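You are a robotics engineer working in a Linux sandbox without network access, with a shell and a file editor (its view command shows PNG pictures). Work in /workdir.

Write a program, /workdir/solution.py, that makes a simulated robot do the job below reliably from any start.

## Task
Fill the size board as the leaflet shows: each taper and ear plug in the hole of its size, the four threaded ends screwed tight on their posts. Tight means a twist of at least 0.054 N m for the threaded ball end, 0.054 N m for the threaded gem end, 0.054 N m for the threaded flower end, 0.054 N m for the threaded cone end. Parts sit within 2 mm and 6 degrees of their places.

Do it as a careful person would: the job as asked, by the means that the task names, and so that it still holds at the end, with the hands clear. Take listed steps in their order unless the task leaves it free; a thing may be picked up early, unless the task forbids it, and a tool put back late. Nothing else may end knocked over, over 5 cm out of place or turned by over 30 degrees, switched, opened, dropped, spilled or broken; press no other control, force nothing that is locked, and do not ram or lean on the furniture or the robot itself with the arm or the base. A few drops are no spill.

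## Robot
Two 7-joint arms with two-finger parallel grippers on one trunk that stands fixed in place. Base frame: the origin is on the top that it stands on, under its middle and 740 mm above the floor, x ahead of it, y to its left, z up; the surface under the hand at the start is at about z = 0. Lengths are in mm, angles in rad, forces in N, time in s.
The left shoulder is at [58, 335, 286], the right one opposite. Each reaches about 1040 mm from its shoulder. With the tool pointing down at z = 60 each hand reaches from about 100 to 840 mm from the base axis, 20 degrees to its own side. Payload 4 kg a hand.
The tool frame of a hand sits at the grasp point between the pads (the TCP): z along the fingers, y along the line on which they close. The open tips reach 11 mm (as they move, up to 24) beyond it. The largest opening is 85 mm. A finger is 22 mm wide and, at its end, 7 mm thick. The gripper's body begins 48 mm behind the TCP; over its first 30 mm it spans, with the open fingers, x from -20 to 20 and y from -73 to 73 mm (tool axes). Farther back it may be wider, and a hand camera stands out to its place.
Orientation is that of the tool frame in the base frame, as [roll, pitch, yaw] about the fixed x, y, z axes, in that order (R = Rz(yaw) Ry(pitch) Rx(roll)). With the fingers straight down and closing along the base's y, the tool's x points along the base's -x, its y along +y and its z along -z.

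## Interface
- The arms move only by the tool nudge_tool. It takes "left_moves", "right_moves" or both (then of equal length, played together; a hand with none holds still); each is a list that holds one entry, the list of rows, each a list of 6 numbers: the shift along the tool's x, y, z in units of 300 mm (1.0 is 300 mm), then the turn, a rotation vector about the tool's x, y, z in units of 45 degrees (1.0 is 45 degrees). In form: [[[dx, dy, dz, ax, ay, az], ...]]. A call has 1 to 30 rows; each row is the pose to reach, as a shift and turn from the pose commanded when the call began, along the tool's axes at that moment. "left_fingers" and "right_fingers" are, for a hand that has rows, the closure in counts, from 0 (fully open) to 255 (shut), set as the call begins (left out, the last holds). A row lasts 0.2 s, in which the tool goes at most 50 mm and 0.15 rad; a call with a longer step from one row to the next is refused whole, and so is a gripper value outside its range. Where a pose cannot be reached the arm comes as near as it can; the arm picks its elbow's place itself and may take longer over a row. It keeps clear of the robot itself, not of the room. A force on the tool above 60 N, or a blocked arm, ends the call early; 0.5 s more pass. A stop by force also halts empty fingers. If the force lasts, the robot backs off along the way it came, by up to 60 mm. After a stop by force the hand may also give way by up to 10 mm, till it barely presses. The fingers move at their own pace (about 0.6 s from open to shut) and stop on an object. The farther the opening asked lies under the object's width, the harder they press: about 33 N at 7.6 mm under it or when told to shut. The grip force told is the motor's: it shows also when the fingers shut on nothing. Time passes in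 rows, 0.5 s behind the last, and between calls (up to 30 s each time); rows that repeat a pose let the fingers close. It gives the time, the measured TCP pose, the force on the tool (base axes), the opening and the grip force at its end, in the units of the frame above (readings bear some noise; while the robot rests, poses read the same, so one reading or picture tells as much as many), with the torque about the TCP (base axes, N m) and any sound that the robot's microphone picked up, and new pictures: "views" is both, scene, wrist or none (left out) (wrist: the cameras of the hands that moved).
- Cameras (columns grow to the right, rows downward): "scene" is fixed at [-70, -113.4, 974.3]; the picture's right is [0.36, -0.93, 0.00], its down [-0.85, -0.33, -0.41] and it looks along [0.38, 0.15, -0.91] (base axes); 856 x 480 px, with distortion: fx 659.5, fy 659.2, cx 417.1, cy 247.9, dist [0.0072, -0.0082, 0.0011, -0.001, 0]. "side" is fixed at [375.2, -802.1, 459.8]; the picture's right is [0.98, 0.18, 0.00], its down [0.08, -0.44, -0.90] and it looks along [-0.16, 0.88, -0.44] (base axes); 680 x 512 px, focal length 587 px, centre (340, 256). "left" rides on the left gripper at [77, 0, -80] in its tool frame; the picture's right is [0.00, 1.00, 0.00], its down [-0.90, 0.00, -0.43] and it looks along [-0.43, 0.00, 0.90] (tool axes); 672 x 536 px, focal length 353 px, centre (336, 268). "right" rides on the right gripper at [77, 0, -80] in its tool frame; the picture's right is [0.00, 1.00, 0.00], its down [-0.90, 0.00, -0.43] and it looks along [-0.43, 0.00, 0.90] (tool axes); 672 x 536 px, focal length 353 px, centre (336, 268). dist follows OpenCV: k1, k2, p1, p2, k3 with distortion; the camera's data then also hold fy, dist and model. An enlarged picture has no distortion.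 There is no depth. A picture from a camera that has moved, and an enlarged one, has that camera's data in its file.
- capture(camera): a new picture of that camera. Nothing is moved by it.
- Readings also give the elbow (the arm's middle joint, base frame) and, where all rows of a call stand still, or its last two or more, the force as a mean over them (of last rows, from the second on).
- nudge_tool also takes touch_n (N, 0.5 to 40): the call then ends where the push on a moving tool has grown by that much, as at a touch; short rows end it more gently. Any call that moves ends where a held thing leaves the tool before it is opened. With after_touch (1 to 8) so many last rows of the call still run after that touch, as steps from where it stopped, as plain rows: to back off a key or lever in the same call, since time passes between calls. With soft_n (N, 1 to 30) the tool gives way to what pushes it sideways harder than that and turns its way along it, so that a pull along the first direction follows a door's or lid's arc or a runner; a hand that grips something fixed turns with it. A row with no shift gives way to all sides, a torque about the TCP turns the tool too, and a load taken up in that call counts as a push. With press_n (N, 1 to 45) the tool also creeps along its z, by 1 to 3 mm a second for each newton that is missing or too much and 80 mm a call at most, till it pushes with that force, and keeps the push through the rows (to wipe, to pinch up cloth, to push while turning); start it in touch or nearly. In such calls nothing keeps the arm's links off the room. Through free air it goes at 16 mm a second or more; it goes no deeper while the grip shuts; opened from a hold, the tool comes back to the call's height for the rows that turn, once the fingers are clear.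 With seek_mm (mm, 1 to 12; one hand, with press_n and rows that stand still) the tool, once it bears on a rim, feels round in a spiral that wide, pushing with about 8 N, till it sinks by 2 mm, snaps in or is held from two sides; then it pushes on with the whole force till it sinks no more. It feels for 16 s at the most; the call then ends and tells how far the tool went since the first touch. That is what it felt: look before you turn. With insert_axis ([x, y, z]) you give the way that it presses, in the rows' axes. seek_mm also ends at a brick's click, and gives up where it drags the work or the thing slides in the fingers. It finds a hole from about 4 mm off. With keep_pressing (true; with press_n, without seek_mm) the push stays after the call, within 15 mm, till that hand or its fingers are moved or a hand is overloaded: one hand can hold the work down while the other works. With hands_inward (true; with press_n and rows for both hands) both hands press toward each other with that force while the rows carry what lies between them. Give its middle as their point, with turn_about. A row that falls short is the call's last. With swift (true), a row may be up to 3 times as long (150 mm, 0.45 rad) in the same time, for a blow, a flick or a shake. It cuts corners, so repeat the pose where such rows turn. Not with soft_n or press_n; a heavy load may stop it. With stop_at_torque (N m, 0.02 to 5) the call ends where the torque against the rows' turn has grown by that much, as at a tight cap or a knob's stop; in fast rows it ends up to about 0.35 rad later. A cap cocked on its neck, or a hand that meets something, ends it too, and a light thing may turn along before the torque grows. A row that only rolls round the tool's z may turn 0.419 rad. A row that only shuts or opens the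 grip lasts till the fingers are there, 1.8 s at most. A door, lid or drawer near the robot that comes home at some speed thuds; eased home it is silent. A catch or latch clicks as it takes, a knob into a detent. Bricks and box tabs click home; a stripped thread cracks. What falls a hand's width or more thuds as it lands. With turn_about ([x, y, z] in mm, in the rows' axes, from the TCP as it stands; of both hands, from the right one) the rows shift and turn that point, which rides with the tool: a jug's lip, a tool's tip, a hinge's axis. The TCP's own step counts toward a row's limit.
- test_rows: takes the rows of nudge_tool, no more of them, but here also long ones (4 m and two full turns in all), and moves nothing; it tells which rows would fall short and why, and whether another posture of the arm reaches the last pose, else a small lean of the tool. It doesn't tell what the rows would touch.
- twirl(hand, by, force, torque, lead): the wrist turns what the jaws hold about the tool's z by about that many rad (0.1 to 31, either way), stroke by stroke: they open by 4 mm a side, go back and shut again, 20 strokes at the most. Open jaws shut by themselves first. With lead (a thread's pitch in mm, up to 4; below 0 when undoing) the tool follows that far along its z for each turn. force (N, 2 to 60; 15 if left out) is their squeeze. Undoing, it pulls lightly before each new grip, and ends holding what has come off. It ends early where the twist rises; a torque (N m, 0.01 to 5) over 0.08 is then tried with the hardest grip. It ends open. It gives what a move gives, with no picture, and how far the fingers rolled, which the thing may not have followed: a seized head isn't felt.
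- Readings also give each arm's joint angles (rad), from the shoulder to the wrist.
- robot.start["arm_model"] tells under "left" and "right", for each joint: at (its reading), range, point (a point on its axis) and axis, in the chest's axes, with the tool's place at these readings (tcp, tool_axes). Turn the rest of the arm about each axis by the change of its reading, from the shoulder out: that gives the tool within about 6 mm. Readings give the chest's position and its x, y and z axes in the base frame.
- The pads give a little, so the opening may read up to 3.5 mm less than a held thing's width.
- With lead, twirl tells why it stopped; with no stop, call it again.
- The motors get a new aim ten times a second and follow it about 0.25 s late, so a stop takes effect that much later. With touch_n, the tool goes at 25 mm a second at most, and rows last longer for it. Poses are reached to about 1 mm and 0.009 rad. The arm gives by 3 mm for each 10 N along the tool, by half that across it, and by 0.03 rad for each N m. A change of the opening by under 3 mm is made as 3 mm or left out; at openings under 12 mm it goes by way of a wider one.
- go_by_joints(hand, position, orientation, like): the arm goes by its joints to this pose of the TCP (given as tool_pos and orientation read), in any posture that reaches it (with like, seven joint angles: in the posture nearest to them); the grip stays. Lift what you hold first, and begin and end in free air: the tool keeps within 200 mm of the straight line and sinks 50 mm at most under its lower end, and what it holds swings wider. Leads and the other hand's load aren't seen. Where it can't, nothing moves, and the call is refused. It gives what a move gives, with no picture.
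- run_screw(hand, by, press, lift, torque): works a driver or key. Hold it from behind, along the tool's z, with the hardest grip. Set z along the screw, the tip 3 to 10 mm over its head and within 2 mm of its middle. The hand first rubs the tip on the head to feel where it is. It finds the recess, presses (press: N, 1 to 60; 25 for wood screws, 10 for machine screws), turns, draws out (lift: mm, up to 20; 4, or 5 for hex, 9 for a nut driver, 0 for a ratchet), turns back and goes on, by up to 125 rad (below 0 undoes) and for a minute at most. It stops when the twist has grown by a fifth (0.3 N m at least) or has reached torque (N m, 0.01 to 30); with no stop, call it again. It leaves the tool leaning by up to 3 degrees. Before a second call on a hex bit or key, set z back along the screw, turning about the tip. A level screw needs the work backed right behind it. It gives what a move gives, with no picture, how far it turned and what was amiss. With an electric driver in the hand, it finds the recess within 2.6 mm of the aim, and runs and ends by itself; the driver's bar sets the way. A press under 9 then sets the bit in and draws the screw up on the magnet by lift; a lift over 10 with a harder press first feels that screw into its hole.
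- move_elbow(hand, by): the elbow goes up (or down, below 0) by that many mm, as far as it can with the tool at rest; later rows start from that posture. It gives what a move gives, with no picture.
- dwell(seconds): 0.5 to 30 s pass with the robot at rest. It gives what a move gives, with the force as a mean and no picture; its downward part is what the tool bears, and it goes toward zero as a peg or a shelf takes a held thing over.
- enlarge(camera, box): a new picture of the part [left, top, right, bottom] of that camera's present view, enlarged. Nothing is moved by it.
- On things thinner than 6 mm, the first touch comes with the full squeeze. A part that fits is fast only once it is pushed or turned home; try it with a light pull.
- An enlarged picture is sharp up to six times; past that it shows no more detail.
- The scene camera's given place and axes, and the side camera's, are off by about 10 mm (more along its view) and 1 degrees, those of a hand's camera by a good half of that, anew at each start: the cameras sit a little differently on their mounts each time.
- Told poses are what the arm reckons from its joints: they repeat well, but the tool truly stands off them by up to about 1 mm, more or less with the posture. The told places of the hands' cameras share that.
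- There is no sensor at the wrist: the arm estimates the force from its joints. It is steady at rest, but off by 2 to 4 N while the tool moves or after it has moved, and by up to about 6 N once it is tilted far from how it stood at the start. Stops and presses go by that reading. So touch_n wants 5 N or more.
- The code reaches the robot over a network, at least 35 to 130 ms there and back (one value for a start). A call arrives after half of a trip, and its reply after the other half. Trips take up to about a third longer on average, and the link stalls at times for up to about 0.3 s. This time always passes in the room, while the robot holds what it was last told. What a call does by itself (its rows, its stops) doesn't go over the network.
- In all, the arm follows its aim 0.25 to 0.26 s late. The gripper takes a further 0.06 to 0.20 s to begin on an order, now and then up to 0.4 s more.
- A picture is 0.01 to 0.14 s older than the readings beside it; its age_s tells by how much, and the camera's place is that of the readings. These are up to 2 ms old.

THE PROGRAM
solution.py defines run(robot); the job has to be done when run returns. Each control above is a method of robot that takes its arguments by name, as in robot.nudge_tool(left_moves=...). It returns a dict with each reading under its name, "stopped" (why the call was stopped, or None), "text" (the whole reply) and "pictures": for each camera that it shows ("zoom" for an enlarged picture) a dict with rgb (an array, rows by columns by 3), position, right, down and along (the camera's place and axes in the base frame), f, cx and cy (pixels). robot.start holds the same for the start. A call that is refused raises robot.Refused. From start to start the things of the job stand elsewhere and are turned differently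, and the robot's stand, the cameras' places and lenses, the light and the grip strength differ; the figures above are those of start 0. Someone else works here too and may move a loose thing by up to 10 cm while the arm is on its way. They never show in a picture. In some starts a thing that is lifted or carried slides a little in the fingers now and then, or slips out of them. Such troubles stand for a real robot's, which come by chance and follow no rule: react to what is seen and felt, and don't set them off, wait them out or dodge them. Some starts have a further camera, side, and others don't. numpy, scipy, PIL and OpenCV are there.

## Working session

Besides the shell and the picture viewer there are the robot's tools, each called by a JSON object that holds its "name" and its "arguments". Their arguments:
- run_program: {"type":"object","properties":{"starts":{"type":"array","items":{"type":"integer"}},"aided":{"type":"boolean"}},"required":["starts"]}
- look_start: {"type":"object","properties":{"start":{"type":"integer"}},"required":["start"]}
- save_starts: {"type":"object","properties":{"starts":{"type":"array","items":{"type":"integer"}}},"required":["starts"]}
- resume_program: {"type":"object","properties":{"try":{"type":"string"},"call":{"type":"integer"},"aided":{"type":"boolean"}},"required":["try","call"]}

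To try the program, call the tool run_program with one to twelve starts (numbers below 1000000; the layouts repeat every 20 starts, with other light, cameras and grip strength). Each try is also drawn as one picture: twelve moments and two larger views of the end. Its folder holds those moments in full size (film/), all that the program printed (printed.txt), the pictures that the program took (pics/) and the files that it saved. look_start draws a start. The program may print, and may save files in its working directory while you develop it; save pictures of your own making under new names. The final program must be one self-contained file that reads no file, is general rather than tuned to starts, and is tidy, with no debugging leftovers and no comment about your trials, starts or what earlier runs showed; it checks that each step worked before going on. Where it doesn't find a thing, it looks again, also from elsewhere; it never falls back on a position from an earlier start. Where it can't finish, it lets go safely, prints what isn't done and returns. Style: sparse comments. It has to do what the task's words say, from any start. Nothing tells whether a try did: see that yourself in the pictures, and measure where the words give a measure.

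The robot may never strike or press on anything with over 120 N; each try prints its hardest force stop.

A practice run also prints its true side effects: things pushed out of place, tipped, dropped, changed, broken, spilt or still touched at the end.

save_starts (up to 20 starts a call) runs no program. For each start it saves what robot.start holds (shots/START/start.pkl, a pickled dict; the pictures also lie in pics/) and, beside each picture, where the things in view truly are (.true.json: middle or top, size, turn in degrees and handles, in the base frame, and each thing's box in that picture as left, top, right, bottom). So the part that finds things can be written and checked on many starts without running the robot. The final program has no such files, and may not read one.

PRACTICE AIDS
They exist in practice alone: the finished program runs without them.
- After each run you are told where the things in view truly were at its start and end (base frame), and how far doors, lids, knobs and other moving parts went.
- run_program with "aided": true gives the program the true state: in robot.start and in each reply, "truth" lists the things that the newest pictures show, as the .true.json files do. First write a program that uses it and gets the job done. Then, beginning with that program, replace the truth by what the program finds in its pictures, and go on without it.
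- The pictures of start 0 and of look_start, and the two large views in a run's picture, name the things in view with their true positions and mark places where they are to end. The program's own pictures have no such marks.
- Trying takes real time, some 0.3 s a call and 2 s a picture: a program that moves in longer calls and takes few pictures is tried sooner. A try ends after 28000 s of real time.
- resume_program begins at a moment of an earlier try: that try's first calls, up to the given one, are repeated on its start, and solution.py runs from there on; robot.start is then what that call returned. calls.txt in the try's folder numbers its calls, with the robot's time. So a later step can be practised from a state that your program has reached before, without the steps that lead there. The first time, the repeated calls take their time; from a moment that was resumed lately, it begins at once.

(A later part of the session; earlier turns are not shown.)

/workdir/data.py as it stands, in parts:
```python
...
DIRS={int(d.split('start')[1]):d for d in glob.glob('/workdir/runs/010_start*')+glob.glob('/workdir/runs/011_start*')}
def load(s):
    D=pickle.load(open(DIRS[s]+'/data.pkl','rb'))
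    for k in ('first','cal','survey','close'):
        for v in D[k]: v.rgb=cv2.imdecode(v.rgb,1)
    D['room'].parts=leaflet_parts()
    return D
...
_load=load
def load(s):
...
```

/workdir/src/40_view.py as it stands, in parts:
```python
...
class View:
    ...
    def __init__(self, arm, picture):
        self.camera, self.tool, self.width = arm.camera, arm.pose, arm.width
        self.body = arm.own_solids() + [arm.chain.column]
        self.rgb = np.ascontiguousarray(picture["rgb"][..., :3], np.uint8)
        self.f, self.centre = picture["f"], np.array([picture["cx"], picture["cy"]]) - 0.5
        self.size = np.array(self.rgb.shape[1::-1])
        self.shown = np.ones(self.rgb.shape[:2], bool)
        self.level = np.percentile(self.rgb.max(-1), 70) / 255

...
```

```bash
cd /workdir; cat src/55_room.py src/60_find.py src/80_scout.py
```

```text
# ---------------------------------------------------------------- the table and what stands on it

CELL = 2.5
MAP_X, MAP_Y = np.arange(-200, 900, CELL), np.arange(-1000, 1000, CELL)
FAR = 3000
TALLEST = 95.0  # nothing loose on the table stands higher


def table_map(views, z, hiding=()):
    """The shares of wood, dark and pale at each place of a level, and whether any view shows wood there."""
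    grid = np.stack([*np.meshgrid(MAP_X, MAP_Y), np.full((len(MAP_Y), len(MAP_X)), z)], -1)
    total, wood = np.zeros(grid.shape, np.float32), np.zeros(grid.shape[:2], bool)
    for view in views:
        pixels = view.project(grid).astype(np.float32)
        seen = view.within(pixels, view.clear(hiding))
        surfaces = cv2.remap(view.surfaces(), pixels, None, cv2.INTER_LINEAR) * seen[..., None]
        total += surfaces
        wood |= cv2.blur(surfaces[..., 0], (3, 3)) > 0.7
    return *np.moveaxis(total / np.maximum(total.sum(-1, keepdims=True), 1e-3), -1, 0), wood


def match_pattern(patches, yaws, area):
    """Where in an area a pattern of rectangles (map, range of x, range of |y|) lies best: its pose and score."""
    i, j, w, h = cv2.boundingRect(area.astype(np.uint8))
    reach = int(max(np.hypot(np.abs(xs).max(), ys[1]) for _, xs, ys in patches) / CELL) + 1
    offsets = np.stack(np.meshgrid(*[np.arange(-reach, reach + 1) * CELL] * 2), -1)
    best = (None, -np.inf)
    for yaw in yaws:
        x, y = np.moveaxis(offsets @ turn(EZ, yaw)[:2, :2], -1, 0)
        scores = []
        for layer, xs, ys in patches:
            kernel = ((x >= xs[0]) & (x <= xs[1]) & (np.abs(y) >= ys[0]) & (np.abs(y) <= ys[1])).astype(np.float32)
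            scores.append(cv2.filter2D(layer[j:j + h, i:i + w].astype(np.float32), -1, kernel / kernel.sum()))
        _, top, _, at = cv2.minMaxLoc(0.7 * np.mean(scores, 0) + 0.3 * np.min(scores, 0))
        if top > best[1]:
            best = (flat_pose(MAP_X[i + at[0]], MAP_Y[j + at[1]], yaw), top)
    return best


def match_turned(patches, span, area):
    pose, _ = match_pattern(patches, np.arange(-span, span, 10) * DEG, area)
    return match_pattern(patches, np.arctan2(pose.R[1, 0], pose.R[0, 0]) + np.arange(-5, 6) * DEG, area)


def slab(pose, size, margin=0.0):
    x, y, top = size
    return box(pose, [-x - margin, -y - margin, -10], [x + margin, y + margin, top])


class Room:
    """What is known of the walls and of the things on the table."""

    def __init__(self, arms):
        links = np.vstack([p + r[:, None] for p, r in (arm.chain.link_spheres(arm.q) for arm in arms)])
        # Until the walls are seen, the arms keep to the space that they span already.
        self.back = max(arm.pose.p[0] for arm in arms) + 190
        self.left = max(links[:, 1].max() + 30, arms[0].chain.shoulder[1] + 130)
        self.ground = min(arm.pose.p[2] for arm in arms) - 30
        self.leaflet = self.board = self.rack = self.pad = self.wood = self.table = None
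        self.parts = leaflet_parts()
        self.scores = {}

    def walls(self):
        return [box(ORIGIN, [-FAR, -FAR, -200], [FAR, FAR, self.ground]),
                box(ORIGIN, [self.back - 5, -FAR, 0], [FAR, FAR, FAR]),
                box(ORIGIN, [-FAR, self.left - 5, 0], [FAR, FAR, FAR]),
                box(ORIGIN, [self.back - 105, -FAR, 225], [FAR, FAR, 420])]  # goods on the wall's hooks

    def leaflet_solids(self):
        if self.leaflet is None:
            return []
        w, depth, height = LEAFLET
        face = self.leaflet @ Pose(-5 * EX, turn(EY, 28 * DEG))
        return [box(face, [0, -w - 8, 0], [90, w + 8, height + 45]),
                box(self.leaflet, [-5, -w - 8, 0], [depth, w + 8, 8])]

    def board_solids(self):
        if self.board is None:
            return []
        w = BOARD_HALF_WIDTH
        posts = [cylinder(self.board.apply(p.seat * [1, 1, 0]), self.board.apply(p.seat + 6 * EZ), 6)
                 for p in self.parts if p.family == "end" and not p.done]
        return posts + [box(self.board, [a, -w, -10], [b, w, top]) for a, b, top in BOARD_STEPS]

    def tray_solids(self, margin=2.0):
        return [slab(pose, size, margin) for pose, size in ((self.rack, RACK), (self.pad, PAD)) if pose is not None]

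    def part_solids(self, but=None):
        return [s for p in self.parts if p is not but and p.pose is not None for s in p.solids(p.pose)]

    def solids(self, but=None):
        return self.walls() + self.leaflet_solids() + self.board_solids() + self.tray_solids() + self.part_solids(but)

    def floor(self, points):
        """The height of what lies under each point: the table, the pad, the rack or the board."""
        height = np.zeros(points.shape[:-1])
        slabs = [(pose, -x, x, y, top) for pose, (x, y, top) in ((self.pad, PAD), (self.rack, RACK)) if pose is not None]
        for pose, front, back, side, top in slabs + [(self.board, a, b, BOARD_HALF_WIDTH, z) for a, b, z in BOARD_STEPS]:
            x, y, _ = np.moveaxis(pose.inverse().apply(points), -1, 0)
            height = np.where((x > front) & (x < back) & (np.abs(y) < side), top, height)
        return height

    def doubt(self, part, pose, floor):
        """What speaks against a part resting so: an unusual tilt, or another floor under it."""
        beneath = self.floor(pose.apply(part.middle) + 3 * np.vstack([circle(8), EZ]))
        return 0.15 * np.mean(beneath != floor) + 0.04 * (pose.axis[2] < -0.5) + 0.01 * (pose.axis[2] < 0.9)

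    def screens(self, part):
        """What could be taken for the part: the parts on the board, and for a black one the board and the holes."""
        screens = [s for p in self.parts if p.done for s in p.solids(p.pose)]
        if part.colour is BLACK:
            screens += self.board_solids() + [slab(self.rack, RACK)] * (self.rack is not None) if self.rack else self.board_solids()
        return screens

    def on_table(self, point):
        i, j = np.searchsorted(MAP_X, point[0]), np.searchsorted(MAP_Y, point[1])
        return i < len(MAP_X) and j < len(MAP_Y) and self.table[j, i]

    def holes(self):
        return [p for p in self.parts if p.family != "end" and not p.done]

    def map_walls(self, views):
        """Finds the table's top, the walls at its far and left edges, and the leaflet."""
        _, _, pale, wood = table_map(views, 0)
        _, labels, stats, _ = cv2.connectedComponentsWithStats(cv2.dilate(wood.astype(np.uint8), np.ones((15, 15))))
        wood = wood & (labels == 1 + stats[1:, cv2.CC_STAT_AREA].argmax())
        xs, ys = MAP_X[wood.sum(0) * CELL > 70], MAP_Y[wood.sum(1) * CELL > 100]
        table = ((MAP_X >= xs[0]) & (MAP_X <= xs[-1])) & ((MAP_Y >= ys[0]) & (MAP_Y <= ys[-1]))[:, None]
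        w, depth, _ = LEAFLET
        patches = [(pale, (2, 20), (0, w - 3)), (~wood, (20, depth - 20), (0, w - 3)), (wood, (-20, -2), (0, w)),
                   (wood, (0, 60), (w + 3, w + 25)), (~wood, (3, 60), (w - 25, w - 3))]
        leaflet, score = match_turned(patches, 40, table)
        self.scores["leaflet"] = score
        if score < 0.6:
            raise Setback("the leaflet isn't found")
        self.wood, self.table, self.leaflet = wood, table, leaflet
        self.back, self.left, self.ground = xs[-1], ys[-1], min(self.ground, TALLEST)

    def map_board(self, views):
        (front, back, _), (step, _, z), _ = BOARD_STEPS
        wood, dark, pale, _ = table_map(views, z, self.leaflet_solids())
        w = BOARD_HALF_WIDTH
        patches = [(dark, (front + 3, step - 3), (0, w)), (pale, (step + 3, step + 25), (0, w)),
                   (pale, (step + 25, back - 3), (0, w)), (1 - dark, (front - 25, front - 5), (0, w)),
                   (1 - dark, (front, step), (w + 4, w + 24)), (dark, (front + 3, step - 3), (w - 24, w - 4))]
        board, score = match_turned(patches, 180, self.table)
        self.scores["board"] = score
        if score < 0.6:
            raise Setback("the board isn't found")
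        self.board = board

    def map_trays(self, views):
        self.pad = self.rack = None
        for name, (x, y, top), border in (("pad", PAD, 5), ("rack", RACK, 0)):
            _, dark, pale, _ = table_map(views, top, self.leaflet_solids() + self.board_solids() + self.tray_solids())
            grey, x, y = (dark + pale) * self.table, x - border, y - border
            patches = [(grey, (-x, x), (0, y)), (grey, (-x, x), (y - 10, y)), (1 - grey, (-x, x), (y + 1, y + 11)),
                       (grey, (-x, 10 - x), (0, y)), (1 - grey, (-x - 11, -x - 1), (0, y)),
                       (grey, (x - 10, x), (0, y)), (1 - grey, (x + 1, x + 11), (0, y))]
            pose, score = match_turned(patches, 90, self.table)
            setattr(self, name, pose if score > 0.62 else None)
            self.scores[name] = score
# ---------------------------------------------------------------- finding and measuring a part

PIXELS_PER_MM = 3.0
DIRECTIONS = 8
Sighting = namedtuple("Sighting", "score pose floor sight")


def hull_outline(pixels, points, spacing):
    """Evenly spaced points on the outline of a convex cloud, their outward normals, and the outline's sides."""
    corners = cv2.convexHull(pixels.astype(np.float32), returnPoints=False)[:, 0]
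    corners = np.r_[corners, corners[0]]
    sides = np.diff(pixels[corners], axis=0)
    normals = unit(sides[:, ::-1] * [1, -1])
    run = np.r_[0, np.cumsum(norm(sides))]
    at = np.linspace(0, run[-1], int(run[-1] / spacing) + 3, endpoint=False)
    side = np.searchsorted(run, at, "right") - 1
    share = ((at - run[side]) / np.maximum(np.diff(run), 1e-9)[side])[:, None]
    spots = points[corners[side]] * (1 - share) + points[corners[side + 1]] * share
    return spots, normals[side], (normals, (normals * pixels[corners[:-1]]).sum(1))


def outside_by(sides, pixels):
    return (pixels @ sides[0].T - sides[1]).max(-1)


class PartSight:
    """The surroundings of a part in one view, made ready to match the part's outline and colour."""

    def __init__(self, view, part, point, hiding=(), held=False):
        self.part = part
        self.view = view.patch(point, part.height + 50, PIXELS_PER_MM)
        self.clear = self.view.shown if held else self.view.clear(hiding)
        self.colour = self.view.likeness(part.colour)
        tones = self.view.smooth(0.8) / 255
        shade = cv2.GaussianBlur(tones.mean(-1), (0, 0), 2.5)[..., None] + 0.3 * view.level
        self.image = np.dstack([tones ** 1.6 / view.level ** 1.6, 0.25 * self.colour])
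        dx, dy = (np.dstack([cv2.Sobel(tones, cv2.CV_32F, *d) / shade, cv2.Sobel(0.25 * self.colour, cv2.CV_32F, *d)])
                  for d in ((1, 0), (0, 1)))
        slopes = np.array([norm(c * dx + s * dy) for c, s, _ in circle(2 * DIRECTIONS)[:DIRECTIONS]], np.float32)
        across = np.maximum(slopes - 0.6 * np.roll(slopes, DIRECTIONS // 2, 0) - 0.05, 0)
        grow = cv2.getStructuringElement(cv2.MORPH_ELLIPSE, (2 * int(part.ragged * PIXELS_PER_MM) + 1,) * 2)
        edges = [cv2.dilate(a / (a + 0.2), grow) for a in across]
        self.maps = np.where(self.clear, edges + [self.colour], 0.25).astype(np.float32)

    def outline(self, pose, floor):
        """Points of the part on its visible edges with their normals, and pixels in and round its coloured area."""
        part, view = self.part, self.view
        hulls = [hull_outline(view.project(pose.apply(cloud)), cloud, PIXELS_PER_MM) for cloud in part.clouds]
        joint = part.pieces[0][-1, 0]
        front = int(pose.inverse().apply(view.eye.p)[2] > joint)
        coloured = hulls[int(part.collar):]
        points, normals, inner, outer = [], [], [], []
        for k, (spots, ways, _) in enumerate(hulls):
            pixels = view.project(pose.apply(spots))
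            free = outside_by(hulls[1 - k][2], pixels) > -0.5
            shown = pose.apply(spots)[:, 2] > floor - 1
            keep = shown & (free | (k == front) & (part.collar | (np.abs(spots[:, 2] - joint) > 1)))
            points.append(spots[keep])
            normals.append(ways[keep])
            if k >= part.collar:
                middle = view.project(pose.apply(spots * [0, 0, 1]))
                inside = np.vstack([(middle + t * (pixels - middle))[shown][::2] for t in (0.35, 0.75)])
                inner.append(inside[outside_by(hulls[0][2], inside) > 0] if part.collar and not front else inside)
                outer.append((pixels + (1.2 + part.ragged) * PIXELS_PER_MM * ways)[shown])
        outer = np.vstack(outer)
        outer = outer[np.min([outside_by(hull[2], outer) for hull in coloured], 0) > PIXELS_PER_MM]
        return np.vstack(points), np.vstack(normals), np.vstack(inner), outer

    def scores(self, pose, floor, reach=0):
        """How well the part in this pose matches, for each shift in the picture up to reach pixels."""
        points, normals, inner, outer = self.outline(pose, floor)
        channels = np.rint(np.arctan2(normals[:, 1], normals[:, 0]) / np.pi * DIRECTIONS).astype(int) % DIRECTIONS
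        windows = np.lib.stride_tricks.sliding_window_view(self.maps, (2 * reach + 1,) * 2, (1, 2))

        def mean(channel, pixels):
            x, y = np.clip(np.rint(pixels).astype(int) - reach, 0, windows.shape[1] - 1).T
            return windows[channel, y, x].sum(0) / max(len(x), 8)

        colour = mean(DIRECTIONS, inner) - mean(DIRECTIONS, outer)
        return np.sqrt(mean(channels, self.view.project(pose.apply(points))) * np.maximum(colour, 0))

    def search(self, pose, floor, reach, plane=EZ):
        """Shifts the pose within a plane, by up to reach mm, to where it matches best."""
        reach = int(reach * PIXELS_PER_MM)
        _, score, _, at = cv2.minMaxLoc(cv2.GaussianBlur(self.scores(pose, floor, reach), (3, 3), 0))
        middle, eye = pose.apply(self.part.middle), self.view.eye.p
        ray = self.view.ray(self.view.project(middle) + at - reach)
        return score, pose.shifted(eye + ray * ((middle - eye) @ plane) / (ray @ plane) - middle)

    def measure(self, pose, floor, reach):
        points, normals = self.outline(pose, floor)[:2]
        pixels = self.view.project(pose.apply(points))
        offsets, strength = edge_offsets(self.image, pixels, normals, (reach + self.part.ragged) * PIXELS_PER_MM)
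        found = self.view.within(pixels, self.clear) & (strength > 0.02)
        self.points, self.normals = points[found], normals[found]
        self.pixels = (pixels + offsets[:, None] * normals)[found]
        self.weights = np.sqrt(strength / (strength + 0.08))[found]

    def misses(self, pose):
        gaps = ((self.view.project(pose.apply(self.points)) - self.pixels) * self.normals).sum(1)
        return self.weights * gaps / PIXELS_PER_MM / (1 + 2 * self.part.ragged)


def fit_part(sights, pose, floor, axes, leeway, prior=None):
    """Refines a pose. leeway: how far it is expected to shift (mm) and turn (degrees) from prior along axes."""
    part = sights[0].part
    prior = prior or pose
    middle = prior.apply(part.middle)

    def unpack(x):
        frame = from_rotvec(axes @ x[3:] * DEG) @ prior.R
        return Pose(middle + axes @ x[:3] - frame @ part.middle, frame)

    def misses(x):
        return np.concatenate([sight.misses(unpack(x)) for sight in sights] + [np.repeat(0.2 * x / leeway, 6)])

    x = np.r_[(pose.apply(part.middle) - middle) @ axes, to_rotvec(pose.R @ prior.R.T) @ axes / DEG]
    for reach in (1.6, 1.0, 0.7):
        for sight in sights:
            sight.measure(unpack(x), floor, reach)
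        x = least_squares(misses, x, loss="soft_l1", f_scale=0.2, x_scale=[1, 1, 1, 5, 5, 5], max_nfev=6).x
    return unpack(x)


def fit_resting(sights, pose, floor):
    pose = fit_part(sights, pose, floor, np.eye(3), np.array([30, 30, 0.5, 1.5, 1.5, 30]))
    return Sighting(np.mean([sight.scores(pose, floor)[0, 0] for sight in sights]), pose, floor, sights[-1])


def colour_spots(view, part, room, near=None):
    """The middles of the blobs in the picture that have the part's colour and about its size."""
    likeness = view.likeness(part.colour) * view.clear(room.leaflet_solids() + room.screens(part))
    scale = view.scale(view.on_level(view.size / 2, 10))
    _, labels, stats, middles = cv2.connectedComponentsWithStats(
        (cv2.GaussianBlur(likeness, (0, 0), 1.5 * scale) > 0.35).astype(np.uint8))
    area = stats[1:, cv2.CC_STAT_AREA] / scale ** 2
    spots = [middles[1 + k] for k in np.argsort(-area) if 40 < area[k] < 5 * part.height * part.radius + 400]
    places = [view.on_level(spot, 10) for spot in spots]
    return [spot for spot, place in zip(spots, places)
            if room.on_table(place) and (near is None or norm(view.project(near) - spot) < 25 * scale)][:4]


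def resting_poses(view, part, room, spot):
    """The ways in which the part could rest, given that it shows at this pixel, with the floor round it."""
    for floor in sorted({0, PAD[2], RACK[2], *(step[2] for step in BOARD_STEPS)}):
        sunk = [RACK_FLOOR] * (floor == RACK[2] and part.family == "taper")
        for level, tilt in [(floor, tilt) for tilt in part.rests] + [(level, 0) for level in sunk]:
            rise = part.resting(np.zeros(3), tilt, 0).apply(part.middle)[2]
            place = view.on_level(spot, level + rise) - rise * EZ
            if floor in room.floor(place + 7 * np.vstack([circle(8), EZ])):
                count = 1 if abs(np.sin(tilt)) < 0.1 else 36 if part.family == "taper" else 24
                yield [part.resting(place, tilt, h) for h in np.arange(count) * 2 * np.pi / count], floor


def find_part(view, part, room, near=None):
    """The sightings of a part in a view, one for each blob of its colour, best first."""
    sightings = []
    for spot in colour_spots(view, part, room, near):
        sight = PartSight(view, part, view.on_level(spot, room.floor(view.on_level(spot, 15)) + part.height / 3))
        matches = []
        for poses, floor in resting_poses(view, part, room, spot):
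            found = [sight.search(pose, floor, 4 + part.height / 8) for pose in poses]
            for _ in range(min(len(found), 3)):
                score, pose = max(found, key=lambda match: match[0])
                matches.append((score + 0.03 * (len(poses) == 1), pose, floor))
                found = [match for match in found if match[1].axis @ pose.axis < 0.8] or [(0, pose)]
        matches = sorted(matches, key=lambda match: -match[0])[:5]
        fits = [fit_resting([sight], pose, floor) for score, pose, floor in matches if score > max(0.3, matches[0][0] - 0.15)]
        fits = [fit._replace(score=fit.score - room.doubt(part, fit.pose, fit.floor)) for fit in fits]
        sightings += sorted(fits, key=lambda fit: -fit.score)[:1]
    return sorted(sightings, key=lambda fit: -fit.score)
# ---------------------------------------------------------------- looking round

def tool_frames(yaws, pitches, rolls=(0,)):
    yaw, pitch, roll = (a.ravel() * DEG for a in np.meshgrid(yaws, pitches, rolls))
    return turn(EZ, yaw) @ turn(EY, pitch) @ turn(EX, roll) @ DOWN


GAZE_FRAMES = tool_frames(np.arange(0, 360, 22.5), (-35, -20, -5, 10, 25, 40), (0, 25, -25))
Move = namedtuple("Move", "cost arm q pose")


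def side_of(arm):
    return np.sign(arm.chain.shoulder[1])


class Scout:
    """Moves the hands through free air and finds things with their cameras."""

    def __init__(self, robot):
        self.rig = Rig(robot)
        self.arms = list(self.rig.arms.values())
        self.room = Room(self.arms)

    def obstacles(self, arm, but=None):
        """What an arm has to keep clear of once the other is parked."""
        return self.room.solids(but) + arm.own_solids(arm.other.home and arm.other.home.q)

    def best_move(self, arm, poses, price, solids=None):
        solids = solids or self.obstacles(arm)
        price = price + np.where(arm.hand_gap(poses, solids, hand_spheres(85), 20) < 12, np.inf, 0)
        order = np.argsort(price)[:90]
        q, cost = arm.postures(poses.pick(order), solids, arm.q)
        best = np.argmin(cost + price[order])
        return Move(cost[best] + price[order[best]], arm, q[best], poses.pick(order[best]))

    def go(self, move):
        if not np.isfinite(move.cost):
            raise Setback("no arm gets there")
        if move is not move.arm.home:
            self.park(move.arm.other)
        move.arm.travel(move.q, move.pose, self.room.solids())

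    def park(self, arm):
        if arm.home and np.abs(arm.q - arm.home.q).max() > 0.3:
            self.go(arm.home)

    def standby(self, arm, sideways, keen):
        """A high place for the hand, as far out to its side as there is room, up to so many mm."""
        y, yaw = (a.ravel() for a in np.meshgrid(np.arange(sideways, 150, -30.0), (0, 25 * DEG, -25 * DEG)))
        poses = Pose(side_of(arm) * np.outer(y, EY) + [310, 0, 400], turn(EZ, yaw) @ DOWN)
        return self.best_move(arm, poses, keen * (sideways - y) / 30 + 0.4 * np.abs(yaw), self.room.solids() + MAST)

    def gaze(self, arm, target, distance, slant=15, shun=(), bearing=None):
        """The best move that shows the target from this far, if it can be from none of the places in shun."""
        ray = GAZE_FRAMES @ arm.camera.mount.R @ unit(np.array([0, -0.1, 1]))
        eyes = target - distance * ray
        poses = Pose(eyes - GAZE_FRAMES @ arm.camera.mount.p, GAZE_FRAMES)
        price = np.abs(np.arccos(-ray[:, 2]) / DEG - slant) / 25 + np.abs(GAZE_FRAMES[:, 2, 1])
        for eye in shun:
            price += np.maximum(45 - np.arccos(np.clip(ray @ unit(target - eye), -1, 1)) / DEG, 0) / 10
        if bearing is not None:
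            price += 2 * (1 + GAZE_FRAMES[:, :, 0] @ turn(EZ, bearing * DEG)[:, 0])
        sight = target - np.linspace(30, distance, 12)[:, None] * ray[:, None]
        screens = [s for s in self.obstacles(arm)[1:] + [arm.chain.column] if norm(s.pose.p - target) > 25]
        price += 0.4 * np.maximum(14 - clearance(screens, sight, 0, 14).min(1), 0)
        return self.best_move(arm, poses, price)

    def show(self, target, distance, arms=None, **wishes):
        """Brings a hand camera to look at the target; gives its arm."""
        moves = [self.gaze(arm, target, distance, **wishes) for arm in arms or self.arms]
        move = min(moves, key=lambda m: m.cost - side_of(m.arm) * target[1] / 100)
        self.go(move)
        return move.arm

    def find_room(self):
        views = []
        for arm in self.arms:
            self.go(self.standby(arm, 250, 0.1))
        for arm in self.arms:
            views.append(arm.look())
            views[-1].learn_wood()
        self.room.map_walls(views)
        for arm in self.arms:
            arm.home = self.standby(arm, 500, 0.3)
        self.room.map_board(views)
        return views

    def calibrate(self):
        """Finds how the cameras sit on the hands, from views of the board."""
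        views = []
        for arm in self.arms:
            for distance, slant, bearing in ((400, 10, 180), (250, 30, 0), (250, 30, 90), (250, 30, 180), (250, 30, 270)):
                self.show(self.room.board.p, distance, [arm], slant=slant, bearing=bearing)
                views.append(arm.look())
        sights = [BoardSight(view, self.room.holes(), []) for view in views]
        self.room.board, share = fit_board(sights, self.room.board, 18, [arm.camera for arm in self.arms])
        print("calibration", round(share, 2))
        return views

    def survey(self):
        views = []
        for y in np.arange(min(self.room.left - 130, 420), -620, -200):
            for x in (130, 390):
                target = np.array([x, y, 0.0])
                if clearance([arm.chain.column for arm in self.arms], target) < 40:
                    target[0] += 40
                try:
                    views.append(self.show(target, 330).look(target, 340))
                except Setback as error:
                    print("survey", target, error)
        return views
```

```bash
cd /workdir; cat data.py tmp/t_close.py solution.py build.sh; ls runs | tail -30
```

```text
import sys,pickle,glob,time; sys.path.insert(0,'/workdir')
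from lib import *
np.set_printoptions(precision=2,suppress=True,linewidth=170)
DIRS={int(d.split('start')[1]):d for d in glob.glob('/workdir/runs/010_start*')+glob.glob('/workdir/runs/011_start*')}
def load(s):
    D=pickle.load(open(DIRS[s]+'/data.pkl','rb'))
    for k in ('first','cal','survey','close'):
        for v in D[k]: v.rgb=cv2.imdecode(v.rgb,1)
    D['room'].parts=leaflet_parts()
    return D
def sh(p): return None if p is None else (p.p[:2].round(1).tolist(),round(float(np.degrees(np.arctan2(p.R[1,0],p.R[0,0]))),1))
def name_of(t):
    if 'stretch' in t['name']: return '%d mm taper'%t['size'][0]
    if 'plug' in t['name']: return '%d mm ear plug'%(t['size'][0]-2)
    return t['name']
def sheet(ims,cols,out='/workdir/tmp/m.png'):
    h=max(i.shape[0] for i in ims); w=max(i.shape[1] for i in ims); rows=-(-len(ims)//cols)
    M=np.zeros((rows*h,cols*w,3),np.uint8)
    for k,i in enumerate(ims): M[k//cols*h:k//cols*h+i.shape[0],k%cols*w:k%cols*w+i.shape[1]]=i
    cv2.imwrite(out,M[...,::-1])
def recal(D):
    room=D['room']; S=[BoardSight(v,room.holes(),[]) for v in D['cal']]
    room.board,q=fit_board(S,room.board,5,[D['cal'][0].camera,D['cal'][-1].camera]); return D
_load=load
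def load(s):
    import os
    f=f'/workdir/tmp/cal_{s}.pkl'; D=_load(s); cams=[D['cal'][0].camera,D['cal'][-1].camera]
    if not os.path.exists(f):
        recal(D); pickle.dump((D['room'].board,[c.mount for c in cams]),open(f,'wb'))
    D['room'].board,m=pickle.load(open(f,'rb'))
    for c,k in zip(cams,m): c.mount=k
    for k in ('first','cal','survey','close'):
        for v in D[k]: v.shown=np.ones(v.rgb.shape[:2],bool); v.level=np.percentile(v.rgb.max(-1),70)/255
    for c in cams: c.white=np.median(np.vstack([BoardSight(v,[],[]).white(D['room'].board) for v in D['cal'] if v.camera is c]),0)
    return D
def crop(v,c,mm=40,px=130):
    u=v.project(np.array(c,float)); k=px/(mm*v.scale(np.array(c,float)))
    return cv2.warpAffine(v.rgb,np.array([[k,0,px/2-k*u[0]],[0,k,px/2-k*u[1]]]),(px,px),flags=cv2.INTER_LINEAR),k,u

def draw(v,c,sg,mm,px=132,txt=''):
    im,k,u=crop(v,c,mm,px)
    if sg:
        P=sg.sight.outline(sg.pose,sg.floor)[0]
        for p in np.rint((v.project(sg.pose.apply(P))-u)*k+px/2).astype(int):
            if 0<=p.min() and p.max()<px: im[p[1],p[0]]=(0,255,255)
    cv2.putText(im,txt,(1,10),0,0.36,(255,255,255),1); return im
import sys; sys.path.insert(0,'/workdir')
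from data import *
ims=[]; t0=time.time()
for s in sorted(DIRS):
    D=load(s); V={name_of(v.truth):v for v in D['close']}; room=D['room']; E=[]
    for p in room.parts:
        v=V[p.name]; t=v.truth; c=np.array(t['centre']); sg=find_part(v,p,room); sg=sg[0] if sg else None
        txt='none'
        if sg:
            e=sg.pose.apply(p.middle)-c; tilt=np.degrees(np.arccos(sg.pose.axis[2])); txt='%.2f %.1f %d'%(sg.score,norm(e),tilt-t['tilt']); E.append(np.r_[e,sg.score])
            if norm(e)>2.2 or abs(tilt-t['tilt'])>6 or sg.score<0.5: print(s,p.name,txt,e,sg.floor)
        else: print(s,p.name,'NONE')
        ims.append(draw(v,c,sg,75 if 'taper' in p.name else 42,txt=txt))
    print(s,np.mean(E,0),np.std(E,0),round(time.time()-t0))
sheet(ims,14)
import sys,pickle,time
sys.path.insert(0,'/workdir')
from lib import *
def pack(v): 
    v.rgb=cv2.imencode('.png',v.rgb)[1]; return v
def run(robot):
    t0=time.time()
    s=Scout(robot); room=s.room; D={'truth':robot.start['truth']}
    try:
        D['first']=s.find_room(); pass
        D['cal']=s.calibrate()
        D['survey']=s.survey()
        V=D['first']+D['cal']+D['survey']
        room.map_walls(V); room.map_trays(V); print('walls',room.back,room.left,{k:round(v,2) for k,v in room.scores.items()})
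        D["close"]=[]
        for t in sorted([t for t in D['truth'] if any(k in t['name'] for k in('stretching','plug','threaded'))],key=lambda t:-t['centre'][1]):
            c=np.array(t['centre'])
            try:
                a=s.show(c,235,slant=30); D['close'].append(a.look(c,130))
                D['close'][-1].truth=t
            except Setback as e: print('close',t['name'],c,e)
        D['truth2']=robot.capture(camera='scene')['truth']
    except Setback as e: print('FAILED',e)
    D['room']=room
    for k in ('first','cal','survey','close'):
        for v in D.get(k,[]): pack(v)
    pickle.dump(D,open('data.pkl','wb'))
    print('time',round(time.time()-t0),s.rig.reading['clock'])
#!/bin/bash
cd /workdir
python3 - <<'PY'
import glob
open('lib.py','w').write('\n\n'.join(open(f).read().strip('\n')+'\n' for f in sorted(glob.glob('src/*.py'))))
PY
python3 -c "import ast;ast.parse(open('/workdir/lib.py').read())" && { [ "$1" = final ] && cp lib.py solution.py; wc -l lib.py; }
002_start0
003_start0
004_start0
005_start0
006_start0
007_start6
008_start6
009_start6
010_start6
011_start0
011_start1
011_start13
011_start14
011_start2
011_start3
011_start4
011_start5
011_start7
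011_start8
```

```bash
cd /workdir; sed -i 's|self.level = np.percentile(self.rgb.max(-1), 70) / 255|self.level = float(np.percentile(self.rgb.max(-1), 70)) / 255|' src/40_view.py; sed -i 's|v.level=np.percentile(v.rgb.max(-1),70)/255|v.level=float(np.percentile(v.rgb.max(-1),70))/255|' data.py; ./build.sh; time python3 tmp/t_close.py 2>&1 | tail -60
```

```text
1197 lib.py
0 14 mm taper 0.87 3.9 1 [-0.73 -0.11 -3.82] 0
0 16 mm taper 0.92 2.4 1 [ 1.43  1.92 -0.2 ] 16
0 18 mm taper 0.92 3.1 3 [2.9  1.03 0.41] 16
0 threaded ball end 0.68 3.6 0 [1.37 3.34 0.36] 0
0 [ 0.54  0.67 -0.08  0.81] [0.9  0.93 1.15 0.09] 3
1 18 mm taper 0.89 2.5 2 [-0.02  2.47  0.41] 16
1 20 mm taper 0.89 42.6 86 [-28.91 -12.   -28.9 ] 0
1 threaded flower end 0.76 4.9 161 [-4.88 -0.3   0.23] 0
1 [-2.24 -0.34 -1.99  0.82] [7.53 3.3  7.47 0.08] 6
2 16 mm taper 0.91 2.8 1 [ 2.78  0.27 -0.23] 16
2 18 mm taper 0.88 2.5 2 [1.55 1.95 0.42] 16
2 20 mm taper 0.90 42.1 85 [-28.06 -12.19 -28.93] 0
2 threaded flower end 0.71 2.4 0 [-0.89 -2.27  0.15] 0
2 threaded cone end 0.92 6.9 -112 [ 4.73 -0.53  4.98] 0
2 [-1.34 -0.83 -1.48  0.82] [7.55 3.28 7.72 0.1 ] 8
3 18 mm taper 0.87 3.8 3 [-0.78  3.65  0.41] 16
3 20 mm taper 0.66 2.7 0 [2.58 0.9  0.  ] 0
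3 threaded cone end 0.78 6.4 -1 [-2.19 -5.98 -0.05] 0
3 [-0.27  0.19  0.21  0.82] [1.07 2.   0.34 0.08] 11
4 14 mm taper 0.89 2.3 2 [-1.01 -2.02  0.16] 16
4 16 mm taper 0.91 2.7 4 [-1.86 -1.96 -0.2 ] 16
4 18 mm taper 0.85 2.5 3 [-2.01 -1.49  0.42] 16
4 threaded cone end 0.71 7.3 -110 [-1.07  5.2   5.06] 0
4 [-0.53 -0.18  0.45  0.76] [0.76 1.67 1.32 0.1 ] 14
5 18 mm taper 0.90 3.8 3 [2.43 2.85 0.43] 16
5 threaded cone end 0.87 2.1 27 [-0.38  1.63 -1.28] 9
5 [0.3  0.64 0.11 0.83] [0.77 0.81 0.5  0.09] 16
6 18 mm taper 0.86 3.3 2 [1.22 3.01 0.41] 16
6 threaded cone end 0.87 2.7 -22 [ 2.25 -0.37  1.45] 0
6 [0.71 0.41 0.39 0.81] [0.68 0.92 0.52 0.08] 19
7 18 mm taper 0.89 5.6 3 [5.17 2.15 0.43] 16
7 threaded ball end 0.39 98.7 -1 [-70.52 -68.46  -8.6 ] 0
7 threaded flower end 0.78 5.1 161 [-4.67 -2.07  0.23] 0
7 threaded cone end 0.77 2.6 -2 [ 0.26  2.54 -0.1 ] 0
7 [-4.63 -4.37 -0.49  0.78] [18.37 17.81  2.31  0.13] 22
8 16 mm taper 0.93 2.3 3 [ 2.18 -0.78 -0.21] 16
8 18 mm taper 0.88 3.3 3 [ 2.09 -2.45  0.46] 16
8 threaded cone end 0.80 2.6 -25 [ 2.23 -0.53  1.17] 0
8 [ 0.69 -0.35  0.24  0.79] [0.91 0.72 0.41 0.1 ] 25
13 18 mm taper 0.87 3.9 4 [ 1.64 -3.49  0.41] 16
13 18 mm ear plug 0.89 2.4 0 [-0.69 -1.02  2.09] 0
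13 threaded cone end 0.84 2.3 -25 [1.78 0.91 1.17] 0
13 [ 0.59 -0.44  0.33  0.82] [0.87 1.05 0.78 0.07] 27
14 18 mm taper 0.91 2.8 3 [2.75 0.38 0.4 ] 16
14 16 mm ear plug 0.83 2.5 0 [-1.3  -2.12  0.31] 0
14 threaded flower end 0.79 5.8 161 [-2.57 -5.23  0.24] 9
14 threaded cone end 0.76 2.3 0 [-0.99 -2.04 -0.34] 0
14 [-0.14 -0.62  0.14  0.78] [1.48 1.63 0.39 0.1 ] 30
real	0m30.116s
user	0m30.295s
sys	0m0.377s
```

View /workdir/tmp/m.png

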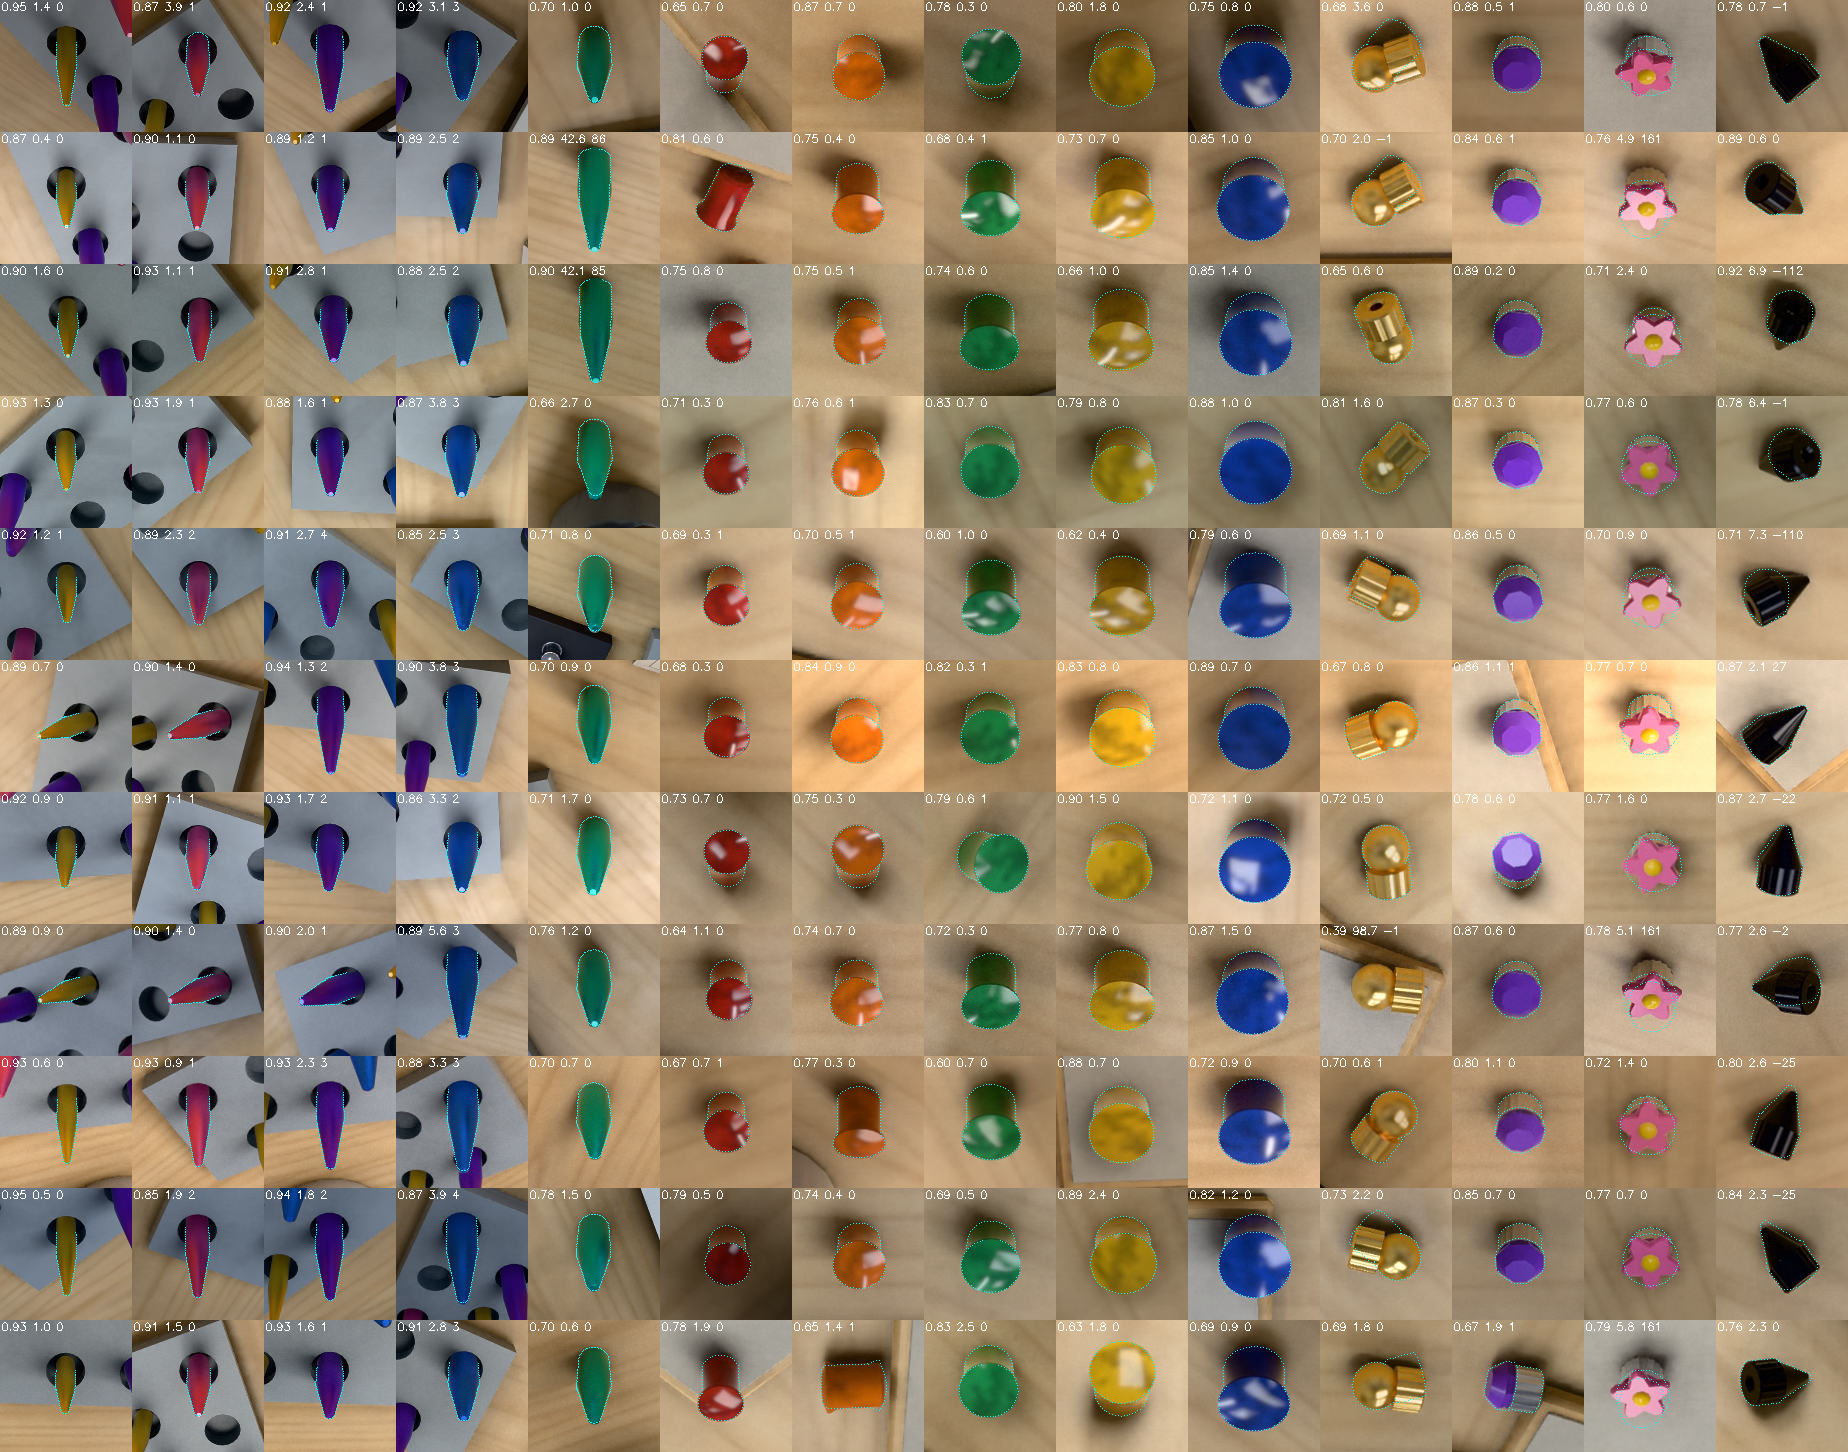

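```bash
cd /workdir
python3 - <<'E'
import pickle,json
for s in (0,1,14):
    d=pickle.load(open(f'shots/{s}/start.pkl','rb'))
    T=json.load(open([f for f in __import__('glob').glob(f'shots/{s}/pics/*scene*.true.json')][0]))
    T=T if isinstance(T,list) else list(T.values())[0]
    for t in T:
        if s==0 or t.get('tilt',0)>10: print(s,t)
E
cat devlib.py | head -80
```

```text
import numpy as np, pickle, os, time
from scipy.spatial.transform import Rotation as Rot
def rpy(o): return Rot.from_euler('xyz', o).as_matrix()
def rz(a): return Rot.from_euler('z', a).as_matrix()
def ry(a): return Rot.from_euler('y', a).as_matrix()
def rx(a): return Rot.from_euler('x', a).as_matrix()
DOWN=np.diag([-1.,1,-1])
class Dev:
    def __init__(s, robot):
        s.r=robot; s.last=robot.start; s.log=[]
    def pose(s,h): return np.array(s.last[h+'_tool_pos']), rpy(s.last[h+'_orientation'])
    def rows(s,h,p,R,step=45,astep=0.14):
        p0,R0=s.pose(h)
        R=R0 if R is None else R
        d=R0.T@(np.array(p,float)-p0); rv=Rot.from_matrix(R0.T@R).as_rotvec()
        n=int(max(1,np.ceil(np.linalg.norm(d)/step),np.ceil(np.linalg.norm(rv)/astep)))
        return [list(map(float,np.r_[d*k/n/300, rv*k/n/(np.pi/4)])) for k in range(1,n+1)]
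    def move(s,h,p,R=None,step=45,astep=0.14,fingers=None,hold=0,**kw):
        while True:
            rows=s.rows(h,p,R,step,astep)
            more=len(rows)+hold>30
            rows=rows[:30] if more else rows+[rows[-1]]*hold
            a={h+'_moves':[rows]}
            if fingers is not None: a[h+'_fingers']=int(fingers)
            s.last=s.r.nudge_tool(**a,**kw)
            if s.last['stopped']: print('STOPPED',s.last['stopped']); break
            if not more: break
        return s.last
    def grip(s,h,c,n=4):
        s.last=s.r.nudge_tool(**{h+'_moves':[[[0]*6]*n],h+'_fingers':int(c)}); return s.last
    def cap(s,c,tag=''):
        r=s.r.capture(camera=c); s.log.append((tag,c,r,s.last)); return r
    def zoom(s,c,box,tag=''):
        r=s.r.enlarge(camera=c,box=[float(b) for b in box]); s.log.append((tag,c,r,s.last)); return r
    def save(s,name='log.pkl'): pickle.dump(s.log,open(name,'wb'))
def proj(pic,P):
    d=np.asarray(P,float)-pic['position']
    z=d@pic['along']
    return np.stack([pic['cx']+pic['f']*(d@pic['right'])/z, pic['cy']+pic['f']*(d@pic['down'])/z],-1)
def look_pose(target,dist,R):
    cam=np.array([77,0,-80.]); al=np.array([-0.431,0,0.902])
    return np.array(target,float)-R@(cam+al*dist)
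from kin import *
def best_q(ch,p,R,q0=None):
    sw=np.linspace(-1.3,1.3,27); best=None
    for f1 in (1,-1):
      for f2 in (1,-1):
        Q,m=ch.inverse(np.array(p,float),R,sw,f1,f2)
        marg=np.minimum(Q-ch.limits[:,0],ch.limits[:,1]-Q).min(1)
        c=0.3*sw**2+5*np.maximum(0,0.3-marg)+(0 if q0 is None else 0.3*np.abs(Q-q0).sum(1))+1e3*((marg<0.01)|(m>2))+(f1<0)
        k=c.argmin()
        if best is None or c[k]<best[0]: best=(c[k],Q[k])
    return best[1] if best[0]<500 else None
def goj(s,h,p,R,verbose=False):
    if not hasattr(s,'ch'): s.ch={k:Chain(s.r.start,k) for k in ('left','right')}
    q=best_q(s.ch[h],p,R,np.array(s.last[h+'_joint angles']))
    if q is None: print('no ik',h,p); return False
    t=s.last['clock']
    try: s.last=s.r.go_by_joints(hand=h,position=[float(v) for v in p],orientation=[float(v) for v in Rot.from_matrix(R).as_euler('xyz')],like=[float(v) for v in q])
    except s.r.Refused as e: print('refused',h,p,e); return False
    pp,RR=s.pose(h)
    print('goj',h,np.round(p),'err',np.round(pp-p,1),'rot',np.round(Rot.from_matrix(RR@R.T).magnitude(),3),'dq',np.round(np.array(s.last[h+'_joint angles'])-q,2),'dt',round(s.last['clock']-t,1),s.last['stopped'])
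    if verbose: print(s.last['text'])
    return True
Dev.goj=goj
def view_R(az,el):
    """tool orientation for a camera looking along azimuth az, el rad off the vertical"""
    return rz(az)@ry(0.4456-el)@DOWN
def zoom_at(s,h,P,half,tag=''):
    p,R=s.pose(h)
    pic=dict(position=p+R@[77,0,-80.],right=R@[0,1,0],down=R@[-.902,0,-.431],along=R@[-.431,0,.902],f=352.7,cx=336,cy=268)
    u=proj(pic,P); w=max(56,half*352.7/((np.array(P)-pic['position'])@pic['along'])); hh=w*536/672
    cx=np.clip(u[0],w,672-w); cy=np.clip(u[1],hh,536-hh)
    return s.zoom(h,[cx-w,cy-hh,cx+w,cy+hh],tag)
Dev.zoom_at=zoom_at
def brief(r,h,tag=''):
    txt=[l for l in r['text'].split('\n') if not l.startswith(('left_','right_','chest','clock','left joints','right joints','hardest','stops so'))]
    print(tag,'t',r['clock'],r[h+'_tool_pos'],'F',r[h+'_contact_force'],'T',r[h+'_torque'],'w',r[h+'_gripper_width'],r[h+'_gripper_force'],' | '.join(txt)[:330])
def fine(s,h,p,R,n=3,show=False):
    for k in range(n):Traceback (most recent call last):
  File "<stdin>", line 6, in <module>
TypeError: 'float' object is not iterable
```

```bash
cd /workdir; python3 - <<'E'
from data import *
for s in (0,1,14):
    D=_load(s) if False else pickle.load(open(DIRS[s]+'/data.pkl','rb'))
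    for t in D['truth']:
        if (s==0 and ('thread' in t['name'] or 'board' in t['name'])) or t.get('tilt',0)>10: print(s,t)
E
grep -i -E "ball|cone" all_truth.txt | cut -c1-200 | head -44
```

```text
0 {'name': 'threaded ball end', 'centre': [266.0, -377.0, 7.0], 'size': [15.0, 15.0, 22.0], 'yaw': -106.0, 'tilt': 88, 'foot_top_z': [-2.0, 17.0]}
0 {'name': 'threaded gem end', 'centre': [133.0, -35.0, 8.0], 'size': [16.0, 16.0, 16.0], 'yaw': -20.0, 'tilt': 0, 'foot_top_z': [0.0, 16.0]}
0 {'name': 'threaded flower end', 'centre': [229.0, -252.0, 16.0], 'size': [19.0, 18.0, 14.0], 'yaw': 164.0, 'tilt': 0, 'foot_top_z': [9.0, 24.0]}
0 {'name': 'threaded cone end', 'centre': [367.0, 23.0, 6.0], 'size': [14.0, 14.0, 22.0], 'yaw': 89.0, 'tilt': 115, 'foot_top_z': [-6.0, 17.0]}
0 {'name': 'pompom keyring', 'centre': [599.0, -310.0, 309.0], 'size': [82.0, 115.0, 78.0], 'yaw': -94.0, 'tilt': 90, 'foot_top_z': [252.0, 367.0]}
0 {'name': 'pompom keyring', 'centre': [599.0, -400.0, 309.0], 'size': [82.0, 115.0, 78.0], 'yaw': -89.0, 'tilt': 90, 'foot_top_z': [252.0, 367.0]}
1 {'name': 'stone ear plug', 'centre': [198.0, -276.0, 7.0], 'size': [14.0, 14.0, 20.0], 'yaw': -90.0, 'tilt': 86, 'foot_top_z': [-3.0, 16.0]}
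1 {'name': 'threaded ball end', 'centre': [395.0, -305.0, 7.0], 'size': [15.0, 15.0, 22.0], 'yaw': 30.0, 'tilt': 90, 'foot_top_z': [-3.0, 17.0]}
1 {'name': 'threaded cone end', 'centre': [360.0, -465.0, 6.0], 'size': [14.0, 14.0, 22.0], 'yaw': 176.0, 'tilt': 115, 'foot_top_z': [-6.0, 17.0]}
1 {'name': 'pompom keyring', 'centre': [649.0, -410.0, 309.0], 'size': [82.0, 115.0, 78.0], 'yaw': -94.0, 'tilt': 90, 'foot_top_z': [252.0, 367.0]}
1 {'name': 'pompom keyring', 'centre': [649.0, -590.0, 309.0], 'size': [82.0, 115.0, 78.0], 'yaw': -84.0, 'tilt': 90, 'foot_top_z': [252.0, 367.0]}
14 {'name': 'stone ear plug', 'centre': [198.0, -235.0, 8.0], 'size': [16.0, 16.0, 20.0], 'yaw': -90.0, 'tilt': 86, 'foot_top_z': [-3.0, 18.0]}
14 {'name': 'threaded ball end', 'centre': [135.0, -147.0, 7.0], 'size': [15.0, 15.0, 22.0], 'yaw': 176.0, 'tilt': 88, 'foot_top_z': [-2.0, 17.0]}
14 {'name': 'threaded gem end', 'centre': [201.0, -186.0, 7.0], 'size': [16.0, 16.0, 16.0], 'yaw': -74.0, 'tilt': 86, 'foot_top_z': [-4.0, 18.0]}
14 {'name': 'threaded cone end', 'centre': [139.0, -335.0, 6.0], 'size': [14.0, 14.0, 22.0], 'yaw': 131.0, 'tilt': 115, 'foot_top_z': [-6.0, 17.0]}
14 {'name': 'pompom keyring', 'centre': [649.0, -360.0, 309.0], 'size': [82.0, 115.0, 78.0], 'yaw': -94.0, 'tilt': 90, 'foot_top_z': [252.0, 367.0]}
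    ball   266 -377 7 | 15 15 22 | -106 88 | -2 17 
    cone   367 23 6 | 14 14 22 | 89 115 | -6 17 
    ball   395 -305 7 | 15 15 22 | 30 90 | -3 17 
    cone   360 -465 6 | 14 14 22 | 176 115 | -6 17 
    ball   145 -350 7 | 15 15 22 | -66 88 | -2 17 
    cone   411 89 6 | 14 14 22 | 165 115 | -6 17 
    ball   400 -286 7 | 15 15 22 | 121 88 | -2 17 
    cone   191 -379 6 | 14 14 22 | 84 115 | -6 17 
    ball   388 -258 7 | 15 15 22 | 1 88 | -2 17 
    cone   318 -474 6 | 14 14 22 | -95 115 | -6 17 
    ball   141 -127 7 | 15 15 22 | 33 88 | -2 17 
    cone   254 -113 16 | 14 14 22 | 4 88 | 7 25 
    ball   307 -475 7 | 15 15 22 | 57 88 | -2 17 
    cone   109 -497 6 | 14 14 22 | -56 115 | -6 17 
    ball   299 -219 16 | 15 15 22 | 13 89 | 6 27 
    cone   108 -187 6 | 14 14 22 | -174 116 | -6 17 
    ball   346 -76 7 | 15 15 22 | 18 87 | -3 17 
    cone   263 -88 6 | 14 14 22 | -70 115 | -6 17 
```

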